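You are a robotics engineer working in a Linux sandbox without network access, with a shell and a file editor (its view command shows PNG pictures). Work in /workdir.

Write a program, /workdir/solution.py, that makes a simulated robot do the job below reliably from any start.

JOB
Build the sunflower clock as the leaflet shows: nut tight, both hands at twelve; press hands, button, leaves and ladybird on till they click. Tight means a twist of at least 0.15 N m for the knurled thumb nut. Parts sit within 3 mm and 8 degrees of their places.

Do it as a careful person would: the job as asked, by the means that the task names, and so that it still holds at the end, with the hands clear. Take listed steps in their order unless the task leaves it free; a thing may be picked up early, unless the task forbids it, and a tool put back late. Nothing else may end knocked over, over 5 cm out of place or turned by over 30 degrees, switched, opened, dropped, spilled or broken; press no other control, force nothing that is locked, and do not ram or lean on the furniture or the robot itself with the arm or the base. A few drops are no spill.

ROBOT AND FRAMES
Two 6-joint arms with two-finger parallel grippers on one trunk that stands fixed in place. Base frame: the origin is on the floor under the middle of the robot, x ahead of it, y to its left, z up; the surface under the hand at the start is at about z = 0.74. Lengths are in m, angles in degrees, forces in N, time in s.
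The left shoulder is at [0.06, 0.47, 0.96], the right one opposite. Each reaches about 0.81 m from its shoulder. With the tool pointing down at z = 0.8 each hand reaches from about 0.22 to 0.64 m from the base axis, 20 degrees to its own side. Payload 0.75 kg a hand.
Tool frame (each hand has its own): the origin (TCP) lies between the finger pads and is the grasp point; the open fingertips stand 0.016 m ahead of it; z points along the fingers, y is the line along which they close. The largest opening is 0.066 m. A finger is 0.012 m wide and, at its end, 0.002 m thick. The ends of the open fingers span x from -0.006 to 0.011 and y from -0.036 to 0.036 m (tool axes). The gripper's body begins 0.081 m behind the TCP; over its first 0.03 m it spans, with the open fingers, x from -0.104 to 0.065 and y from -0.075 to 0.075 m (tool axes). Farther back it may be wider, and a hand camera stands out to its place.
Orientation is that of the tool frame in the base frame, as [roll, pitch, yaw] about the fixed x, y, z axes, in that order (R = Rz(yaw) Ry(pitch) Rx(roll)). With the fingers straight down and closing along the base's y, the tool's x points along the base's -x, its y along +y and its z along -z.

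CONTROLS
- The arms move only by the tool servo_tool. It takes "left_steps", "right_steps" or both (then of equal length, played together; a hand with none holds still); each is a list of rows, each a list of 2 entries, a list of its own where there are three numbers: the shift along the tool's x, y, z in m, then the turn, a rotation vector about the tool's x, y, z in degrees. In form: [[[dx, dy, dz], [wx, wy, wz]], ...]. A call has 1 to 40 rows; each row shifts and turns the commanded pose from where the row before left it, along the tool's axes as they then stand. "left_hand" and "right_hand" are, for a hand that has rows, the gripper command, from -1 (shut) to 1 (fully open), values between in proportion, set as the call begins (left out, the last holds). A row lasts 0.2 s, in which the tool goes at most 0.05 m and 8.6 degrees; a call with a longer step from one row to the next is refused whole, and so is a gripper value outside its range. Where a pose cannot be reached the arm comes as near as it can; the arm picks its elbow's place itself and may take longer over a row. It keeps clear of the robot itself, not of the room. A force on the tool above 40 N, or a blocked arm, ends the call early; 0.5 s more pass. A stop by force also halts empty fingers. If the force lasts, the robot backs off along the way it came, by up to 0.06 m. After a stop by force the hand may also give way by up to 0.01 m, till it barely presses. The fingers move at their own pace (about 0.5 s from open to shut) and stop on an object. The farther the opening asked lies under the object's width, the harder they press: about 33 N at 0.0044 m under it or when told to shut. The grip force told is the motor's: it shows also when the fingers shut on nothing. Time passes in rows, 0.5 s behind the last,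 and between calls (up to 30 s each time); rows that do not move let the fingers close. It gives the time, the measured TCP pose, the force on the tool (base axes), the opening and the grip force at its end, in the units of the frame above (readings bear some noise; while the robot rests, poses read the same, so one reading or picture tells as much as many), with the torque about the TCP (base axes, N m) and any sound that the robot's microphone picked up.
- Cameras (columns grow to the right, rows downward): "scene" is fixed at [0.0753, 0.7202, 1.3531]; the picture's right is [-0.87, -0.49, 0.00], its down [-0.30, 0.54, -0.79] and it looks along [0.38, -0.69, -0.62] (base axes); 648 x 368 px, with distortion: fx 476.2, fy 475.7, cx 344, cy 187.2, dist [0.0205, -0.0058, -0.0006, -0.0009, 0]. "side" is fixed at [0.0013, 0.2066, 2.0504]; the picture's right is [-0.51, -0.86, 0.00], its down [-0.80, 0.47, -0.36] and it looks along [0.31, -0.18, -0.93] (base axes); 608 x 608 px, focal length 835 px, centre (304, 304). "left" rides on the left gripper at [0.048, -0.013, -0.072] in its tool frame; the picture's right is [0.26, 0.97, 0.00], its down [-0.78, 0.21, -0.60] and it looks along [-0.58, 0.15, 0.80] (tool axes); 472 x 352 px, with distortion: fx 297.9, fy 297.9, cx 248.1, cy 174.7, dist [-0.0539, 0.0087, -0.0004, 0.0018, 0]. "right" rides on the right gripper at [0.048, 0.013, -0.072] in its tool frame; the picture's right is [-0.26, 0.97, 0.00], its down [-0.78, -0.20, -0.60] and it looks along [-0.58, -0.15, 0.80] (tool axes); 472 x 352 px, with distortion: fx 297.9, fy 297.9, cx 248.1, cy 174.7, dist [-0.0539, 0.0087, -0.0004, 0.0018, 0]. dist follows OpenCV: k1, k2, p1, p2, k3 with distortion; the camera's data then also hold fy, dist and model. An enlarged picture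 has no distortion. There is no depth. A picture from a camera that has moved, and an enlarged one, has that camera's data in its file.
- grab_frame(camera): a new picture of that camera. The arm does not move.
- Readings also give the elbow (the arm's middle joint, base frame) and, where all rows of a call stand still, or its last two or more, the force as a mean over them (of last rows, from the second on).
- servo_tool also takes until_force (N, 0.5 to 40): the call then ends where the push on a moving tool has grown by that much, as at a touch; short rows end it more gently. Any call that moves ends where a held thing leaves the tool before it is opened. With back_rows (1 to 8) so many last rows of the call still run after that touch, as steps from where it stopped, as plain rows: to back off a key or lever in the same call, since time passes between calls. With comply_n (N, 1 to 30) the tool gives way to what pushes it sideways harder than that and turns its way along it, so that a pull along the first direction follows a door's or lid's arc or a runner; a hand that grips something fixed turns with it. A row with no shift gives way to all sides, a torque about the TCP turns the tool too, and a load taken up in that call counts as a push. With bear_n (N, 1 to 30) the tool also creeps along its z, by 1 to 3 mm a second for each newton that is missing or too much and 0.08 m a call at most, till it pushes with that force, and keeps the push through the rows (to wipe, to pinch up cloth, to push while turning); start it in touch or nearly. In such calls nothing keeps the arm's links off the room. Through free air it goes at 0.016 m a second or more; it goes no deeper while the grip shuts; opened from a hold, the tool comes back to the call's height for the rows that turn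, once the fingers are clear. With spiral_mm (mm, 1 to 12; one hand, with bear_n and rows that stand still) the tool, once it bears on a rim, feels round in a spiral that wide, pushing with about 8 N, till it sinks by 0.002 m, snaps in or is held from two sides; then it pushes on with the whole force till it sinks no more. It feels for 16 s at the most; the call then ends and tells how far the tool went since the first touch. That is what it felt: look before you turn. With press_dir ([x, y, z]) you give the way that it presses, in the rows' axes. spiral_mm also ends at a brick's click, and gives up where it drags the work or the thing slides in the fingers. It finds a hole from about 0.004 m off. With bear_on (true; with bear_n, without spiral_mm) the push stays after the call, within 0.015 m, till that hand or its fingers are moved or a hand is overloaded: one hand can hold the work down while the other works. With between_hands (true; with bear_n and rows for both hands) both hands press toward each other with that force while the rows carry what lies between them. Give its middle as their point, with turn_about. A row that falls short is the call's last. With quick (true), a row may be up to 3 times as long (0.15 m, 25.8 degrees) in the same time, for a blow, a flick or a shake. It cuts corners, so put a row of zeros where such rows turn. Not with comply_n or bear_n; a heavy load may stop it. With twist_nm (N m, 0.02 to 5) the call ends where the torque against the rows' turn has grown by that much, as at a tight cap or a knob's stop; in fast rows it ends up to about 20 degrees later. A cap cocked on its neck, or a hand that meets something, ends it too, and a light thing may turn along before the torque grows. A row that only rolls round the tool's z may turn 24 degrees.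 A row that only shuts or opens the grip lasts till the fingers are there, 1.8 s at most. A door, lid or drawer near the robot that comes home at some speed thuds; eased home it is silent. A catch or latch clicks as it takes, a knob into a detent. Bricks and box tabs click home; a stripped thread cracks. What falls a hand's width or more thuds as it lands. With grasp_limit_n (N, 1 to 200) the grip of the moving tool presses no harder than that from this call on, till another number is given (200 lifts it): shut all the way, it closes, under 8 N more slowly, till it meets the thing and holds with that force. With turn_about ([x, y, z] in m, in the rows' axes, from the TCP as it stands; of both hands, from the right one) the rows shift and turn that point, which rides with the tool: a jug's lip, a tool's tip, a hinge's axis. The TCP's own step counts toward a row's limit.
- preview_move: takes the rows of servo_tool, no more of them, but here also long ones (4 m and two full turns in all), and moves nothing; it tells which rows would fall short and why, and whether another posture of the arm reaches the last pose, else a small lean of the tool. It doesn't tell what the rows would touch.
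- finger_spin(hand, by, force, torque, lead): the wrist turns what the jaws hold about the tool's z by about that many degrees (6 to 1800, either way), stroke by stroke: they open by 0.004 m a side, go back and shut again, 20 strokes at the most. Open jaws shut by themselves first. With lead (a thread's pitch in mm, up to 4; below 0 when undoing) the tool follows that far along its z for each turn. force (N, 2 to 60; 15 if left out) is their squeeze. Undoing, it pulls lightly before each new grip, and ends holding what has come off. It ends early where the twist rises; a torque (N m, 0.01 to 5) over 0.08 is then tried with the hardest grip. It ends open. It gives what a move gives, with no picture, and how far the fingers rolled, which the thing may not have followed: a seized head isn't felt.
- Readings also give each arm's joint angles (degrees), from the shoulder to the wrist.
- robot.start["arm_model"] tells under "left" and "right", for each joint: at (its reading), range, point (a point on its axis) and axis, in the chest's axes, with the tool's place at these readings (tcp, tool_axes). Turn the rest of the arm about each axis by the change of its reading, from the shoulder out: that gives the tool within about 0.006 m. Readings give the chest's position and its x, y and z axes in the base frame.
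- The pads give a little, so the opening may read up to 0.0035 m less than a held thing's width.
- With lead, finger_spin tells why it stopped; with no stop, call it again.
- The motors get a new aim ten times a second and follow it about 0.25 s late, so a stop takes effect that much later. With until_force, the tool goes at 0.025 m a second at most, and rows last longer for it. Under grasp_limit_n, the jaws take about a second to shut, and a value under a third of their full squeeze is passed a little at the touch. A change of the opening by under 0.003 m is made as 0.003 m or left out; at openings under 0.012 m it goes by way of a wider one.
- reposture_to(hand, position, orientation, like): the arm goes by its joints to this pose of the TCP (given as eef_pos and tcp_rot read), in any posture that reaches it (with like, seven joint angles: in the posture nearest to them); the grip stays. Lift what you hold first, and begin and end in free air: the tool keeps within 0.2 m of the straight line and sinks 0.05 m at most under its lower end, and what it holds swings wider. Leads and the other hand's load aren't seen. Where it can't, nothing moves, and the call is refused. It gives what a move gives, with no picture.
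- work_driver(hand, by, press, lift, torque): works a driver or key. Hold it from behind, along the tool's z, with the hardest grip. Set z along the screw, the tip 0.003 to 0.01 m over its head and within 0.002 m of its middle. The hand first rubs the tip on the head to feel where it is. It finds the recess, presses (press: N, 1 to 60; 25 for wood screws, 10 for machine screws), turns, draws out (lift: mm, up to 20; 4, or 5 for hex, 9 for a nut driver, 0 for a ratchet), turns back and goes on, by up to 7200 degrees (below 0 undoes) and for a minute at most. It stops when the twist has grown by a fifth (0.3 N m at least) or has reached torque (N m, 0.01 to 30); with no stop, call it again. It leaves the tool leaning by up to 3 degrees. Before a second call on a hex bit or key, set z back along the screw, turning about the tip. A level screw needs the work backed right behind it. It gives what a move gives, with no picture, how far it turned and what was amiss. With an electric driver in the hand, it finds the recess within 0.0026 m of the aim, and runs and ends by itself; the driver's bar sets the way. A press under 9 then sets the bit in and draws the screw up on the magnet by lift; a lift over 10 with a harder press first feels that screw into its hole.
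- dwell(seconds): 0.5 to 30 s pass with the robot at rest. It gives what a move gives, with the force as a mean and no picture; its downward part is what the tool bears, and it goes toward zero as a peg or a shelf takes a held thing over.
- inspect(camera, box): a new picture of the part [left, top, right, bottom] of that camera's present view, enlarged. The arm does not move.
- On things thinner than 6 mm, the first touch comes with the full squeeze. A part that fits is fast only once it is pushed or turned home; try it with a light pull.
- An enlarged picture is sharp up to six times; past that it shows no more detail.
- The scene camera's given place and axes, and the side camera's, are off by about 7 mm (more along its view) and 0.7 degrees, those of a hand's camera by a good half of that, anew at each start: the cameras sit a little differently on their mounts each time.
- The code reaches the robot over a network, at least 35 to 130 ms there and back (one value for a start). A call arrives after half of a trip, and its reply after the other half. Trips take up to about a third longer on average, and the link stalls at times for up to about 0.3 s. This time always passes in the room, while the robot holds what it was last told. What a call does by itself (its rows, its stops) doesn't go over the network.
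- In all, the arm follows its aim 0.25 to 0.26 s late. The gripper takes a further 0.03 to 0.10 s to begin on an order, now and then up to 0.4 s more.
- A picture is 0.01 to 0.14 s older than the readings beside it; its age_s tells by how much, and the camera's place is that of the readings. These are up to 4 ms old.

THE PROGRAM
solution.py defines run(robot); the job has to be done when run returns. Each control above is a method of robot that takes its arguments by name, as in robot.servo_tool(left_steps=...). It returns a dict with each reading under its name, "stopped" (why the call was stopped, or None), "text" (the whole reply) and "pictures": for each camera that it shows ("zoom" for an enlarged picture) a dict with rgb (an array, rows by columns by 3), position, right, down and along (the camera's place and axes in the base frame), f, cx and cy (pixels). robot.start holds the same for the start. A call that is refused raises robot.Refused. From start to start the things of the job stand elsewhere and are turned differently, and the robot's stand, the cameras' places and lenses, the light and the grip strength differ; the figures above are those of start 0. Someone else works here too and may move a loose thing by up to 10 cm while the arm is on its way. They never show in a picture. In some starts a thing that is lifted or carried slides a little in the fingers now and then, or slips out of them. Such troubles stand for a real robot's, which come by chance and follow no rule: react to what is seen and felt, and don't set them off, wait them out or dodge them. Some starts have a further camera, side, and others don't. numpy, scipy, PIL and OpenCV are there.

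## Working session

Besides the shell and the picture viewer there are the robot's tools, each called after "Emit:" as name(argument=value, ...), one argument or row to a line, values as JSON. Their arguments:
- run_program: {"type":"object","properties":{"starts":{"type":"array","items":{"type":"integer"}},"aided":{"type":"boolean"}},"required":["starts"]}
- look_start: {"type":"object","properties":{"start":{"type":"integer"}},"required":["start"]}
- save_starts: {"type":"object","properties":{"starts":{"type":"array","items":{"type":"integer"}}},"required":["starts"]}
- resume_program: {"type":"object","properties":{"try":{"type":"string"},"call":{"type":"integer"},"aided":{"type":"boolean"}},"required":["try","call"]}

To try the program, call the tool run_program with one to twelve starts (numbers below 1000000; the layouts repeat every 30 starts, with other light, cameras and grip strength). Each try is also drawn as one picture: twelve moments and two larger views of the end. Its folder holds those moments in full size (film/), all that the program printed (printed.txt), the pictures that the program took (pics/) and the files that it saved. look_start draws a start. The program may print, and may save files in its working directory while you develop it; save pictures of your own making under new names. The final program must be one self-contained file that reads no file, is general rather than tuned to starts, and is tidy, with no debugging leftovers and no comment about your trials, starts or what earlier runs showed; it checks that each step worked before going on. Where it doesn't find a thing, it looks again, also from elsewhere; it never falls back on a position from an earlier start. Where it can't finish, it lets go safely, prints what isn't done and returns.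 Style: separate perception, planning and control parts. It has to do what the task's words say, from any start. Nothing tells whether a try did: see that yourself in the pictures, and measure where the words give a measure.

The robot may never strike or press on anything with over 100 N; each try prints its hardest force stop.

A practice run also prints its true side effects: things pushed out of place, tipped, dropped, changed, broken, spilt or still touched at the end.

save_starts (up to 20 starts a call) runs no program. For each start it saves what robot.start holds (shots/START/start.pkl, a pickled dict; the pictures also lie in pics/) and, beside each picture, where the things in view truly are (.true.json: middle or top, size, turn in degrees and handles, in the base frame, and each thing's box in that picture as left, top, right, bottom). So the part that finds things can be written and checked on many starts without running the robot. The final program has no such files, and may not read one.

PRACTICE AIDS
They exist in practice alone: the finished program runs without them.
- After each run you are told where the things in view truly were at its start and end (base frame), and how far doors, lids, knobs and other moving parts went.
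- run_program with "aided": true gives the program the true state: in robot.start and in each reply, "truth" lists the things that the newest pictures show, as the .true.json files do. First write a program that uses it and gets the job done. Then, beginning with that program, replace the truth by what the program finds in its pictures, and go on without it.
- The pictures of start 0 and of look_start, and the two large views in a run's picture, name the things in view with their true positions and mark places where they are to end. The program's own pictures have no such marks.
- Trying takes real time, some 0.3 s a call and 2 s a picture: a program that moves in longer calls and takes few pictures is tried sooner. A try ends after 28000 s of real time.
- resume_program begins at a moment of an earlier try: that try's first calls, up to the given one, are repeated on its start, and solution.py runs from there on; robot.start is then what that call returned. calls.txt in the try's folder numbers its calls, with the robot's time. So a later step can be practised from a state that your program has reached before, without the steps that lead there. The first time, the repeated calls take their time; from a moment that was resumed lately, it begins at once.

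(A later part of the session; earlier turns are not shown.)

```bash
cd /workdir && wc -l src/* && cat src/40_arm.py
```

```text
   256 src/00_head.py
   187 src/10_kit.py
   315 src/20_track.py
   126 src/22_colour.py
   288 src/25_scene.py
    75 src/30_kin.py
   296 src/35_plan.py
   232 src/40_arm.py
   478 src/50_job.py
  2253 total


# =============================================================================
# Control: one arm with its hand and camera
# =============================================================================

def camera_pose(picture):
    return pose_of(picture['position'], nearest_rotation(np.c_[picture['right'], picture['down'], picture['along']]))


class Arm:
    """Moves one hand to true poses.

    Each joint's reading has a bias. With that known, the readings give the anchor of the frame `tool`; fits to the
    pictures correct the rest. The joints also stay behind their command, which is learned from the moves themselves.
    """
    PLAY = np.radians([0.11, 0.9, 0.33, 0.25, 0.25, 0.25])
    SAG = np.radians([0, 1.25, 0.25, 0, 0, 0])
    SPARE = np.radians([[1], [-1]])
    ROW_SHIFT, ROW_TURN, ROWS = 0.04, 7.5 * DEG, 40
    STILL = [[0, 0, 0], [0, 0, 0]]

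    def __init__(self, robot, side):
        start = robot.start
        self.robot, self.side = robot, side
        chest = pose_of(start['chest position'], nearest_rotation(np.array(start['chest axes']).T))
        self.kinematics = Kinematics(start['arm_model'][side], chest)
        lens = start['pictures'][side]
        self.focal, self.centre = lens['f'], np.array([lens['cx'], lens['cy']])
        self.picture_size = np.array(lens['rgb'].shape[1::-1])
        self.joints = self.kinematics.zero
        self.tool = Frame(np.eye(4))
        self.reset(np.zeros(6))
        self.told_camera = inverse(self.read_pose(start)) @ camera_pose(lens)
        self.camera = Frame(self.told_camera, self.tool)
        self.fingers = {s: Body([finger_shape(s), finger_root(s)], Frame(np.eye(4), self.tool)) for s in (-1, 1)}
        self.bodies = [Body([PALM], self.tool), *self.fingers.values()]
        self.clicks = 0
        self.note(start)
        self.lead, self.slack = -self.SAG, self.PLAY
        self.command = self.joints + self.lead

    # -- readings ---------------------------------------------------------------------------------------------------

    def read_pose(self, reply):
        angles = reply[f'{self.side}_tcp_rot']
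        return pose_of(reply[f'{self.side}_eef_pos'], Rotation.from_euler('xyz', angles, degrees=True).as_matrix())

    def note(self, reply):
        self.reply = reply
        self.clicks += any('snap' in line or 'click' in line for line in reply['text'].splitlines() if 'heard' in line)
        self.gap = reply[f'{self.side}_finger_gap']
        for side, finger in self.fingers.items():
            finger.frame.local = flat_pose(0, side * self.gap / 2)
        self.note_pose(self.read_pose(reply), np.radians(reply[f'{self.side}_joint angles'])[self.kinematics.real])

    def note_pose(self, read_pose, near):
        self.joints = self.kinematics.solve(read_pose, near)
        self.tool.local, self.tool.anchor = self.true_pose(self.joints), self.kinematics.pose(self.joints + self.bias)

    def reset(self, bias):
        """Sets the bias and drops the correction, which holds only near the posture in which it was measured."""
        self.bias = bias
        self.tool.local = self.tool.anchor = self.kinematics.pose(self.joints + bias)

    def correction(self):
        return self.tool.local @ inverse(self.tool.anchor)

    def true_pose(self, joints):
        return self.correction() @ self.kinematics.pose(joints + self.bias)

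    def joints_for(self, pose, near=None):
        """The joint readings at which the tool truly has that pose, or comes nearest to it."""
        pose = inverse(self.correction()) @ pose
        near = self.kinematics.rough_posture(pose) if near is None else near + self.bias
        return self.kinematics.solve(pose, near, self.kinematics.limits + self.bias + self.SPARE) - self.bias

    def as_read(self, pose):
        """About how the tool's pose reads when it truly is that one."""
        joints = self.kinematics.rough_posture(pose)
        return self.kinematics.pose(joints - self.bias) @ inverse(self.kinematics.pose(joints)) @ pose

    @property
    def pose(self):
        return self.tool.local

    def picture(self, points=None):
        """A picture that is enlarged to the given points."""
        full = self.picture_size
        corner, size = np.zeros(2), full
        if points is not None:
            local = apply(inverse(self.camera.world()), points)
            pixels = self.centre + self.focal * local[:, :2] / np.maximum(local[:, 2:], 0.01)
            low, high = np.clip([pixels.min(0), pixels.max(0)], 0, full)
            size = full * np.clip(((high - low) / full).max(), 1 / 6, 1)
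            corner = np.clip((low + high - size) / 2, 0, full - size)
        box = [int(round(value)) for value in (*corner, *(corner + size))]
        picture = self.robot.inspect(camera=self.side, box=box)['pictures']['zoom']
        self.note_pose(camera_pose(picture) @ inverse(self.told_camera), self.joints)
        return View(picture, self.camera)

    # -- moves ------------------------------------------------------------------------------------------------------

    def rows(self, commands, pace=1.0):
        """The rows that take the command through these joint angles."""
        rows, pose = [], self.kinematics.pose(self.command)
        for command in commands:
            step = step_between(pose, self.kinematics.pose(command))
            count = max(norm(step[:3]) / self.ROW_SHIFT, norm(step[3:]) / self.ROW_TURN,
                        np.abs(command - self.command).max() / self.ROW_TURN) / pace
            for joints in np.linspace(self.command, command, int(count) + 2)[1:]:
                step = step_between(pose, self.kinematics.pose(joints))
                rows.append([step[:3].tolist(), np.degrees(step[3:]).tolist()])
                pose = nudge(pose, step)
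            self.command = command
        return rows

    def rebase(self, command):
        """Sets the command anew: rows go on from it, and the robot moves it when it presses or cannot reach."""
        pose, posture = self.kinematics.pose(command), np.array(self.reply[f'{self.side}_joint angles'], float)
        posture[self.kinematics.real] = np.degrees(command)
        angles = Rotation.from_matrix(pose[:3, :3]).as_euler('xyz', degrees=True)
        with contextlib.suppress(self.robot.Refused):
            self.note(self.robot.reposture_to(hand=self.side, position=pose[:3, 3].tolist(),
                                              orientation=angles.tolist(), like=posture.tolist()))
        self.command = command

    def play(self, rows, **options):
        """Plays the rows; returns whether they all ran as given."""
        for first in range(0, len(rows), self.ROWS):
            self.note(self.robot.servo_tool(**{f'{self.side}_steps': rows[first:first + self.ROWS]}, **options))
            if self.reply['stopped']:
                self.command = self.joints
                return False
            if 'out of reach' in self.reply['text']:
                self.rebase(self.joints + self.lead)
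                return False
        return True

    def follow(self, path, pace=1.0, free=True):
        """Goes through these joint angles.

        A joint that is to move is commanded ahead by its slack; one that is not rests in the middle of it. In free
        air, what the joints fall short by is made up for next time.
        """
        commands, before, ways = [], self.joints, np.zeros(6)
        for joints in path:
            moving = np.abs(joints - before) > 0.04 * DEG
            ways, before = np.where(moving, np.sign(joints - before), ways), np.where(moving, joints, before)
            commands.append(joints + self.lead + ways * self.slack)
        ran = self.play(self.rows(commands, pace))
        if ran and free:
            short = np.clip(path[-1] - self.joints, -DEG, DEG)
            self.lead = np.clip(self.lead + self.SAG + 0.4 * short, -0.7 * DEG, 0.7 * DEG) - self.SAG
            self.slack = np.clip(self.slack + 0.12 * short * ways, 0.6 * self.PLAY, 1.5 * self.PLAY)
        return ran

    def line(self, pose, start=None):
        """The joint angles along the straight way to the pose."""
        path = [self.joints if start is None else start]
        origin = self.true_pose(path[0])
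        step = step_between(origin, pose)
        for share in np.linspace(0, 1, int(norm(step[:3]) / 0.03) + 2)[1:]:
            path.append(self.joints_for(nudge(origin, step * share), path[-1]))
        return path[1:]

    def glide(self, pose, pace=1.0, free=True):
        return self.follow(self.line(pose), pace, free)

    # -- fine moves of a point that is given in the tool's frame --------------------------------------------------------

    def levers(self, point):
        """How the point moves with each joint."""
        pose, jacobian = self.kinematics.forward(self.joints + self.bias)
        return jacobian[:3] + np.cross(jacobian[3:].T, pose[:3, :3] @ point).T

    def dip_way(self, point):
        """How the point moves for each metre that the shoulder alone lowers it."""
        lever = self.levers(point)[:, 1]
        return -lever / lever[2]

    def dip(self, point, depth, free=True):
        """Lowers the point by the shoulder alone, which leaves out the scatter of the other joints."""
        self.follow([self.joints - np.eye(6)[1] * depth / self.levers(point)[2, 1]], 0.06, free)

    def wrist_step(self, point, shift):
        """The step of the two wrist joints, which are the finest, that shifts the point sideways."""
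        return np.r_[0, 0, 0, np.linalg.solve(self.levers(point)[:2, 3:5], shift[:2]), 0]

    def settle(self, goal, point, sideways, upward):
        """Brings the point to where the goal has it, within these tolerances, in as many moves as that takes."""
        for count in range(12):
            miss = apply(goal, point) - apply(self.pose, point)
            askew = norm(turn_vector(inverse(goal) @ self.pose)) > (1.5 + 0.2 * count) * DEG
            if askew or norm(miss[:2]) > 4 * MM or abs(miss[2]) > 12 * MM:
                self.glide(goal, 0.25)
            elif abs(miss[2]) > upward:
                self.dip(point, -miss[2])
            elif norm(miss[:2]) > sideways:
                self.follow([self.joints + self.wrist_step(point, miss)])
            else:
                return

    def feel(self, point, shift, reach, sink):
        """Rubs the point to and fro in a star about a shifted middle, under the push of a dip, till it has sunk."""
        middle, floor = self.command + self.wrist_step(point, shift), apply(self.pose, point)[2] - sink
        for angle in np.array([0, 90, 45, 135]) * DEG:
            step = self.wrist_step(point, reach * heading(angle))
            step += np.sign(step) * self.slack
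            self.play(self.rows([middle + share * step for share in (0, 1, 0, -1, 0)], 0.06))
            if self.reply['stopped'] or apply(self.pose, point)[2] < floor:
                return

    # -- turning, pressing and gripping -------------------------------------------------------------------------------

    def roll_to(self, angle, pace=1.0, **options):
        """Turns the hand about its own axis, to that reading of the last joint."""
        return self.play(self.rows([np.r_[self.command[:5], angle]], pace), **options)

    def press(self, force):
        """Presses straight down with that force, and lets up again."""
        lower = self.joints_for(shifted(self.pose, -MM * UP), self.joints)
        way = unit(step_between(self.kinematics.pose(self.joints), self.kinematics.pose(lower))[:3])
        before = self.command
        self.play([self.STILL] * 15, bear_n=force, press_dir=way.tolist())
        self.rebase(before)

    def set_gap(self, gap):
        self.play([self.STILL] * 2, **{f'{self.side}_hand': float(np.clip(2 * gap / FULL_OPENING - 1, -1, 1))})

    def grip(self, force=200):
        self.play([self.STILL] * 2, **{f'{self.side}_hand': -1.0}, grasp_limit_n=force)
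```

```bash
cd /workdir && cat src/50_job.py
```

```text
# =============================================================================
# Control: finding, carrying and setting down
# =============================================================================

class Setback(Exception):
    """A step has not worked; the text says how."""


def require(condition, complaint):
    if not condition:
        raise Setback(complaint)


class Handler:
    """Finds the parts, and moves them about on the table."""
    REST = (0.30, 0.50, 1.05)
    VIEWPOINTS = ([(0.40, 0.28, 1.03), (0.22, 0.30, 1.03), (0.22, 0.10, 1.03), (0.38, 0.12, 1.03),
                   (0.42, 0.18, 0.97, 90), (0.28, 0.06, 0.93, 20), (0.24, 0.20, 1.03, 60)],
                  [(0.30, 0.38, 1.03), (0.30, 0.20, 1.03, -30), (0.42, 0.05, 1.03), (0.20, 0.02, 1.03),
                   (0.30, 0.25, 1.0, 60)])
    SOFT_GRIP = 14

    def __init__(self, robot):
        self.arms = [Arm(robot, side) for side in ('left', 'right')]
        self.scene = Scene(self.arms)
        self.planner = None
        self.origins = {}

    def other(self, arm):
        return self.arms[arm is self.arms[0]]

    def calibrate(self, arm):
        for gap, slack in ((FULL_OPENING, 4), (25 * MM, 1)):
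            arm.set_gap(gap)
            self.scene.calibrate(arm, slack)

    def survey(self):
        """Looks for all loose parts afresh, and again from elsewhere while one is in doubt."""
        scene = self.scene
        for arm in self.arms:
            self.rest(arm)
            arm.set_gap(FULL_OPENING)
        scene.forget_loose()
        for viewpoints in self.VIEWPOINTS:
            for arm in self.arms:
                for viewpoint in viewpoints:
                    arm.glide(Planner.viewpoint(arm, *viewpoint))
                    scene.spot(arm)
                arm.glide(Planner.viewpoint(arm, *self.REST))
            if all(part.certainty > 0.7 for part in scene.parts.values() if part.loose):
                break
        require(scene.stalk.certainty, 'the stalk is not to be seen')
        scene.biases_known = True
        scene.map_strangers()
        self.planner = self.planner or Planner(scene)

    def travel(self, arm, goal, load=None):
        arm.rebase(arm.joints + arm.lead)
        arm.reset(arm.bias)
        arm.follow(self.planner.way(arm, goal, load))
        require(not arm.reply['stopped'] and norm(arm.pose[:3, 3] - goal[:3, 3]) < 0.03, 'a move has ended early')

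    def rest(self, arm):
        goal = Planner.viewpoint(arm, *self.REST)
        if self.planner is None:
            arm.glide(goal)
        elif norm(arm.pose[:3, 3] - goal[:3, 3]) > 0.05:
            self.travel(arm, goal)

    def sight(self, arm, part, doubt):
        return self.scene.sight(arm, part, doubt) or self.scene.sight(arm, part, 2.5 * doubt)

    def take(self, part, move, force=None):
        """Closes the fingers on a resting part."""
        arm, name = move.arm, part.kind.name
        self.rest(self.other(arm))
        self.travel(arm, backed(part.pose @ move.hold, 0.07))
        arm.set_gap(opening_for(move.pinch))
        require(self.sight(arm, part, 10 * MM), f'the {name} is not where it was')
        arm.settle(backed(part.pose @ move.hold, 0.022), FINGERTIPS, 2 * MM, 5 * MM)
        require(self.sight(arm, part, 3 * MM), f'the {name} is lost from sight')
        for _ in range(4):
            arm.settle(part.pose @ move.hold, FINGERTIPS, 0.9 * MM, MM)
            self.sight(arm, part, 2 * MM)
            error = apply(inverse(part.pose @ move.hold) @ arm.pose, FINGERTIPS) - FINGERTIPS
            if np.abs(error).max() < 1.3 * MM:
                break
        arm.grip(force or (self.SOFT_GRIP if move.pinch.width > 45 else 200))
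        require(-6 < arm.gap / MM - move.pinch.width < 3, f'the fingers have missed the {name}')
        self.scene.sight(arm, part, 3 * MM, tool_slack=floating(0.1, 0.05))
        self.origins[part] = replace(move, hold=inverse(part.pose) @ arm.pose, goal=part.pose)
        part.clicked = False
        part.frame.attach(arm.tool)

    def holds(self, arm, part):
        return arm.gap / MM > 0.6 * self.origins[part].pinch.width

    def check_hold(self, arm, part):
        """Measures the part in the fingers, where it may have slid."""
        require(self.holds(arm, part), f'the {part.kind.name} has slipped out')
        require(any(self.scene.sight_held(arm, part, doubt * MM) for doubt in (2, 6)), f'the {part.kind.name} has slid')

    def pick(self, part, move):
        self.take(part, move)
        move.arm.glide(shifted(move.arm.pose, 0.03 * UP))
        self.check_hold(move.arm, part)

    def set_down(self, part, move):
        arm = move.arm
        arm.glide(shifted(move.goal @ inverse(part.frame.local), -0.004 * UP), 0.3, free=False)
        arm.set_gap(opening_for(move.pinch))
        part.lay_flat()
        arm.glide(shifted(backed(arm.pose, 0.04), 0.01 * UP))

    def shift(self, part, move):
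        """Carries the part to the goal; the stalk is slid there once it bears other parts."""
        require(move, f'there is no way to move the {part.kind.name}')
        if self.scene.riding(part.frame):
            self.take(part, move)
        else:
            self.pick(part, move)
            self.travel(move.arm, shifted(move.goal @ inverse(part.frame.local), 0.02 * UP), part)
            self.check_hold(move.arm, part)
        self.set_down(part, move)
        require(self.sight(move.arm, part, 6 * MM), f'the {part.kind.name} does not lie where it was put')

    def relay(self, part):
        """Moves the part to a place from which it can be built in, or nearer to that."""
        move = self.planner.parking(part, may_displace=part.radius > 0.05)
        require(move, f'there is no place for the {part.kind.name}')
        covered = footprint(part.kind, move.goal)
        for other in self.planner.waiting():
            if other is not part and self.planner.gap(other, covered) < 5 * MM:
                self.shift(other, self.planner.parking(other, [covered]))
        self.shift(part, move)

    def make_room(self, margin):
        for part in self.planner.waiting():
            if self.planner.gap(part, clock_footprint(self.planner.site, part.kind)) < margin:
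                self.relay(part)

    def place_stalk(self, kind):
        """Sees to it that the stalk lies where the hands can do that step, with room for the clock."""
        planner, stalk = self.planner, self.scene.stalk
        for _ in range(4):
            if planner.stalk_is_handy(kind):
                break
            planner.choose_site()
            self.make_room(planner.CLOCK_MARGIN)
            move = planner.transfer(stalk, [planner.site], (0, 15, 25, 33))
            if self.scene.riding(stalk.frame) or (move and move.cost < 14):
                self.shift(stalk, move)
            else:
                self.relay(stalk)
        require(planner.stalk_is_handy(kind), 'the stalk lies out of reach')
        planner.site = stalk.pose
        self.make_room(planner.CLOCK_MARGIN / 2)

    def post_lookout(self, arm, part, busy):
        """Brings the hand to where it sees the part's seat from the side, clear of the other hand's poses."""
        target = apply(self.scene.stalk.pose @ part.kind.seat_pose(), 0.015 * UP)
        arm.set_gap(FULL_OPENING)
        self.travel(arm, self.planner.lookout(arm, target, [self.other(arm).pose, *busy]))
        self.scene.sight(arm, self.scene.stalk, 6 * MM, lying(0.5, 0.3))

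    def inspect_seat(self, part):
        """Measures a part that was left on its post from both sides; returns whether it is seated."""
        for arm in self.arms:
            self.post_lookout(arm, part, [])
        if not self.scene.find_on_post(self.arms, part):
            part.forget()
            raise Setback(f'the {part.kind.name} is not on its post')
        return part.check_seat()

    def stays_on_post(self, arm, part):
        """Whether a part that the hand has brought is threaded on its post, and is not to be taken off again."""
        if part is self.scene.stalk:
            return False
        place = apply(inverse(self.scene.stalk.pose), part.pose[:3, 3]) / MM
        from_table = self.origins[part].goal[2, 3] < TABLE_Z + 6 * MM
        gate = part.kind.gates[-1] if from_table and self.holds(arm, part) else part.kind.tip
        return norm(place[:2] - part.kind.seat[:2]) < 5 and place[2] < gate - 1

    def let_go(self, arm):
        """Frees the hand: a part that is on its post or on the table stays there, any other goes back to where it lay."""
        for part in self.scene.riding(arm.tool):
            origin = self.origins[part]
            if self.stays_on_post(arm, part):
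                part.frame.attach(self.scene.stalk.frame)
            elif not self.holds(arm, part):
                part.forget()
            elif part.pose[2, 3] < TABLE_Z + 6 * MM:
                part.lay_flat()
            else:
                part.frame.local = inverse(origin.hold)
                arm.follow(self.planner.way(arm, shifted(origin.goal @ origin.hold, 0.02 * UP), part))
                self.set_down(part, origin)
        arm.set_gap(min(arm.gap + 10 * MM, FULL_OPENING))
        arm.glide(shifted(arm.pose, UP * max(TABLE_Z + 0.14 - arm.pose[2, 3], 0)))


# =============================================================================
# Control: putting a part on its post
# =============================================================================

class Fitting:
    """One hand brings a part to its seat on the stalk while the other looks on from the side."""
    PRESSES = (20, 26, 30)

    def __init__(self, handler, part, move):
        self.handler, self.scene, self.stalk = handler, handler.scene, handler.scene.stalk
        self.part, self.kind, self.move = part, part.kind, move
        self.arm, self.observer = move.arm, handler.other(move.arm)
        self.seat = inverse(self.stalk.pose) @ move.goal
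        self.clicks = self.arm.clicks

    def offset(self):
        """Where the part is from its seat."""
        return step_between(self.stalk.pose @ self.seat, self.part.pose)

    def height(self):
        return self.seat[2, 3] + self.offset()[2]

    def hole(self):
        """The foot of the part's hole in the tool's frame."""
        return self.part.frame.local[:3, 3]

    def hover(self, height):
        """The tool's pose that has the part over its seat, at that height on the stalk."""
        return self.stalk.pose @ shifted(self.seat, (height - self.seat[2, 3]) * UP) @ inverse(self.part.frame.local)

    def miss(self):
        """The sideways shift that brings the hole onto the post's axis."""
        return apply(self.hover(self.height()), self.hole()) - self.part.pose[:3, 3]

    def guesses(self, doubt):
        """Other ways in which the part may sit in the hand: swung about the fingertips, or along the line of sight."""
        held = self.part.frame.local
        if self.kind in (RING, DIAL):
            return [pose_of(FINGERTIPS, turn((0, angle * DEG, 0))) @ pose_of(-FINGERTIPS) @ held
                    for angle in ((3, -3, 7, -7, 12, -12) if doubt > 1 else (4, -4))]
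        away = unit(self.hole() - self.arm.camera.local[:3, 3])
        return [shifted(held, depth * MM * away) for depth in ((1.7, -1.7, 3.5, -3.5) if doubt > 1 else ())]

    def look(self, doubts=(0.4, 2)):
        """Measures the part against the clock; a hand that has lost the clock from sight looks for it again."""
        arms = (self.arm, self.observer)
        for doubt in doubts:
            witnesses = self.scene.watch(arms, self.part, floating(doubt, 2 * doubt), self.guesses(doubt))
            if witnesses == arms:
                break
            for arm in set(arms).difference(witnesses):
                self.scene.sight(arm, self.stalk, 12 * MM, lying(0.5, 0.3) if witnesses else None)
        yaw = yaw_of(inverse(self.stalk.pose @ self.seat) @ self.part.pose)
        self.seat = self.seat @ flat_pose(0, 0, 0, yaw - self.kind.misturn(yaw))
        self.part.clicked = self.arm.clicks > self.clicks
        require(self.handler.holds(self.arm, self.part), f'the {self.kind.name} has slipped out')
        require(witnesses or self.part.clicked, f'the {self.kind.name} is lost from sight')

    def run(self):
        handler, part, arm = self.handler, self.part, self.arm
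        if part.loose:
            handler.pick(part, self.move)
            handler.travel(arm, self.hover((self.kind.tip + 18) * MM), part)
            handler.check_hold(arm, part)
            require(handler.sight(arm, self.stalk, 10 * MM), 'the stalk is not where it was')
        else:
            handler.take(part, self.move)
        handler.post_lookout(self.observer, part, [self.hover(self.seat[2, 3])])
        self.look((2, 3))
        for gate in self.kind.gates:
            self.pass_gate(gate * MM)
        self.lower()
        for force in self.PRESSES:
            if self.kind.clicks and not part.clicked:
                arm.press(force)
                self.look()
        self.release()

    def is_past(self, gate):
        offset = self.offset()
        return (self.height() < gate - (3 if self.kind in (RING, DIAL) else 1.5) * MM
                and norm(offset[:2]) < 4 * MM and norm(offset[3:5]) < 12 * DEG)

    def pass_gate(self, gate):
        """Takes the part down past a tip or a shoulder of the post, feeling for the hole where it is nearly in."""
        dipped = False
        for _ in range(8):
            if self.is_past(gate):
                return
            dipped = not (dipped and norm(self.miss()) < 1.8 * MM)
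            if dipped:
                self.aim(gate)
                self.arm.dip(self.hole(), self.height() - gate + 6 * MM, free=False)
            else:
                self.arm.dip(self.hole(), self.height() - gate + 5 * MM, free=False)
                self.arm.feel(self.hole(), self.miss(), 1.5 * MM, self.height() - gate + 2 * MM)
            self.look()
        require(self.is_past(gate), f'the {self.kind.name} does not go on')

    def aim(self, gate):
        """Brings the hole just above the gate, to where a dip of the arm takes it through."""
        for _ in range(5):
            above, way = self.height() - gate, self.arm.dip_way(self.hole())
            lands_off = norm((self.miss() - above * way)[:2])
            if 0.5 * MM < above < 8 * MM and lands_off < 0.8 * MM and norm(self.offset()[3:]) < 2.5 * DEG:
                return
            if above < MM:
                self.arm.dip(self.hole(), above - 3 * MM)
            goal = shifted(self.hover(gate), -(6 if above > 10 * MM else 3) * MM * way)
            self.arm.settle(goal, self.hole(), 0.6 * MM, 1.8 * MM)
            self.look()

    def lower(self):
        """Takes the part down till it rests, and turns it the right way."""
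        rest = self.kind.rest * MM
        for _ in range(3):
            if self.height() < rest + 2.5 * MM and abs(self.offset()[5]) < 1.5 * DEG:
                return
            self.arm.glide(self.hover(min(rest - 2 * MM, self.height())), 0.25, free=False)
            self.look()

    def release(self):
        """Lets go, and measures where the part has come to rest."""
        self.part.frame.attach(self.stalk.frame)
        self.arm.set_gap((self.move.pinch.width + 8) * MM)
        self.arm.glide(shifted(self.arm.pose, 0.03 * UP), 0.5)
        self.scene.find_on_post((self.arm, self.observer), self.part)
        self.part.check_seat()


# =============================================================================
# Control: running the nut down
# =============================================================================

class Tightening:
    """One hand holds the stalk by its stem, and the other turns the nut, stroke by stroke."""
    STROKES = 24
    SWING = 135 * DEG
    TWIST = 0.25

    def __init__(self, handler):
        self.handler, self.scene = handler, handler.scene
        self.stalk, self.nut = self.scene.stalk, self.scene.parts[NUT]
        stem = apply(self.stalk.pose, np.array([STEM_END.x, STEM_END.y, 0]) * MM)
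        self.holder, self.turner = sorted(handler.arms, key=lambda arm: norm(arm.kinematics.shoulder - stem))

    def look(self):
        arms, nut = (self.turner, self.holder), self.nut
        for _ in range(2):
            if self.scene.watch(arms, nut, [0.3, 0.3, 1, 0.3, 0.3, 5]):
                nut.frame.anchor = nut.on_post(NUT.seat[2] * MM + np.clip(self.gap(), 0, NUT.thread * MM))
                return
            for arm in arms:
                self.scene.sight(arm, self.stalk, 10 * MM)
        raise Setback('the thumb nut is lost from sight')

    def gap(self):
        """How far the nut is from the disc."""
        return self.nut.frame.local[2, 3] - NUT.seat[2] * MM

    def round_nut(self, yaw):
        """The tool's pose that has the nut between the fingertips and on the wrist's axis."""
        hold = hold_of(Pinch(3, 0, max(3 - self.gap() / MM, 1.5), 0, 26), 0)
        return flat_pose(*self.nut.pose[:3, 3], yaw) @ hold

    def centre(self):
        turner = self.turner
        for _ in range(3):
            self.look()
            goal = self.round_nut(yaw_of(turner.pose @ HANGING))
            miss = norm(apply(goal, FINGERTIPS) - apply(turner.pose, FINGERTIPS))
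            turner.settle(goal, FINGERTIPS, MM, 1.2 * MM)
            if miss < 5 * MM:
                return

    def stroke(self):
        """Turns the nut as far as the wrist goes; returns whether the twist has stopped it."""
        turner = self.turner
        turner.roll_to(-self.SWING)
        self.centre()
        turner.grip()
        if turner.gap > 20 * MM:
            turner.roll_to(self.SWING, twist_nm=self.TWIST)
        stopped = turner.gap > 20 * MM and 'torque' in (turner.reply['stopped'] or '')
        turner.set_gap(40 * MM)
        return stopped

    def run(self):
        handler, holder, turner = self.handler, self.holder, self.turner
        handler.take(self.stalk, Move(0, holder, STEM_END, hold_of(STEM_END, 42)), handler.SOFT_GRIP)
        facing = bearing_of(turner.kinematics.shoulder - self.nut.pose[:3, 3])
        handler.travel(turner, shifted(self.round_nut(facing), 0.06 * UP))
        turner.set_gap(40 * MM)
        require(self.scene.sight(turner, self.stalk, 6 * MM, lying(0.5, 0.3)), 'the stalk is not where it was')
        turner.settle(shifted(self.round_nut(facing), 0.015 * UP), FINGERTIPS, 2 * MM, 4 * MM)
        tight = any(self.stroke() and self.gap() < 1.5 * MM for _ in range(self.STROKES))
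        require(tight, 'the thumb nut does not get tight')
        self.nut.frame.local = self.nut.frame.anchor = self.nut.on_post(NUT.seat[2] * MM)
        for arm in (turner, holder):
            handler.let_go(arm)


# =============================================================================
# Control: the job
# =============================================================================

class Job:
    SETBACKS = 10

    def __init__(self, robot):
        self.troubles = (Setback, robot.Refused)
        self.handler = Handler(robot)
        self.scene = self.handler.scene
        self.tight = False

    def undone(self):
        return [kind for kind in STEPS if not self.scene.parts[kind].seated or (kind is NUT and not self.tight)]

    def build_in(self, part):
        handler = self.handler
        require(part.certainty, f'the {part.kind.name} is not to be seen')
        for attempt in range(4):
            move = handler.planner.mounting(part)
            if not part.loose or (move and move.cost < 7 + 2 * attempt):
                break
            handler.relay(part)
        for _ in range(3):
            if part.loose or not handler.inspect_seat(part):
                move = handler.planner.mounting(part)
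                require(move, f'the {part.kind.name} lies out of reach')
                Fitting(handler, part, move).run()
            if part.seated:
                return
        raise Setback(f'the {part.kind.name} is not home')

    def step(self, kind):
        part = self.scene.parts[kind]
        self.handler.place_stalk(kind)
        if part.seated:
            Tightening(self.handler).run()
            self.tight = True
        else:
            self.build_in(part)

    def attempt(self, action, *arguments):
        """Runs the action; returns whether it went well, and says so if it did not."""
        try:
            action(*arguments)
        except self.troubles as trouble:
            print(f'Setback: {trouble}.')
            return False
        return True

    def build(self):
        self.handler.survey()
        while self.undone():
            self.step(self.undone()[0])

    def run(self):
        handler = self.handler
        for arm in handler.arms:
            self.attempt(handler.calibrate, arm)
        for _ in range(self.SETBACKS):
            if self.attempt(self.build):
                break
            for arm in handler.arms:
                self.attempt(handler.let_go, arm)
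        for arm in handler.arms:
            self.attempt(handler.rest, arm)
        undone = ', '.join(kind.name for kind in self.undone())
        print(f'Not done: {undone}.' if undone else 'The clock is built.')


def run(robot):
    Job(robot).run()
```

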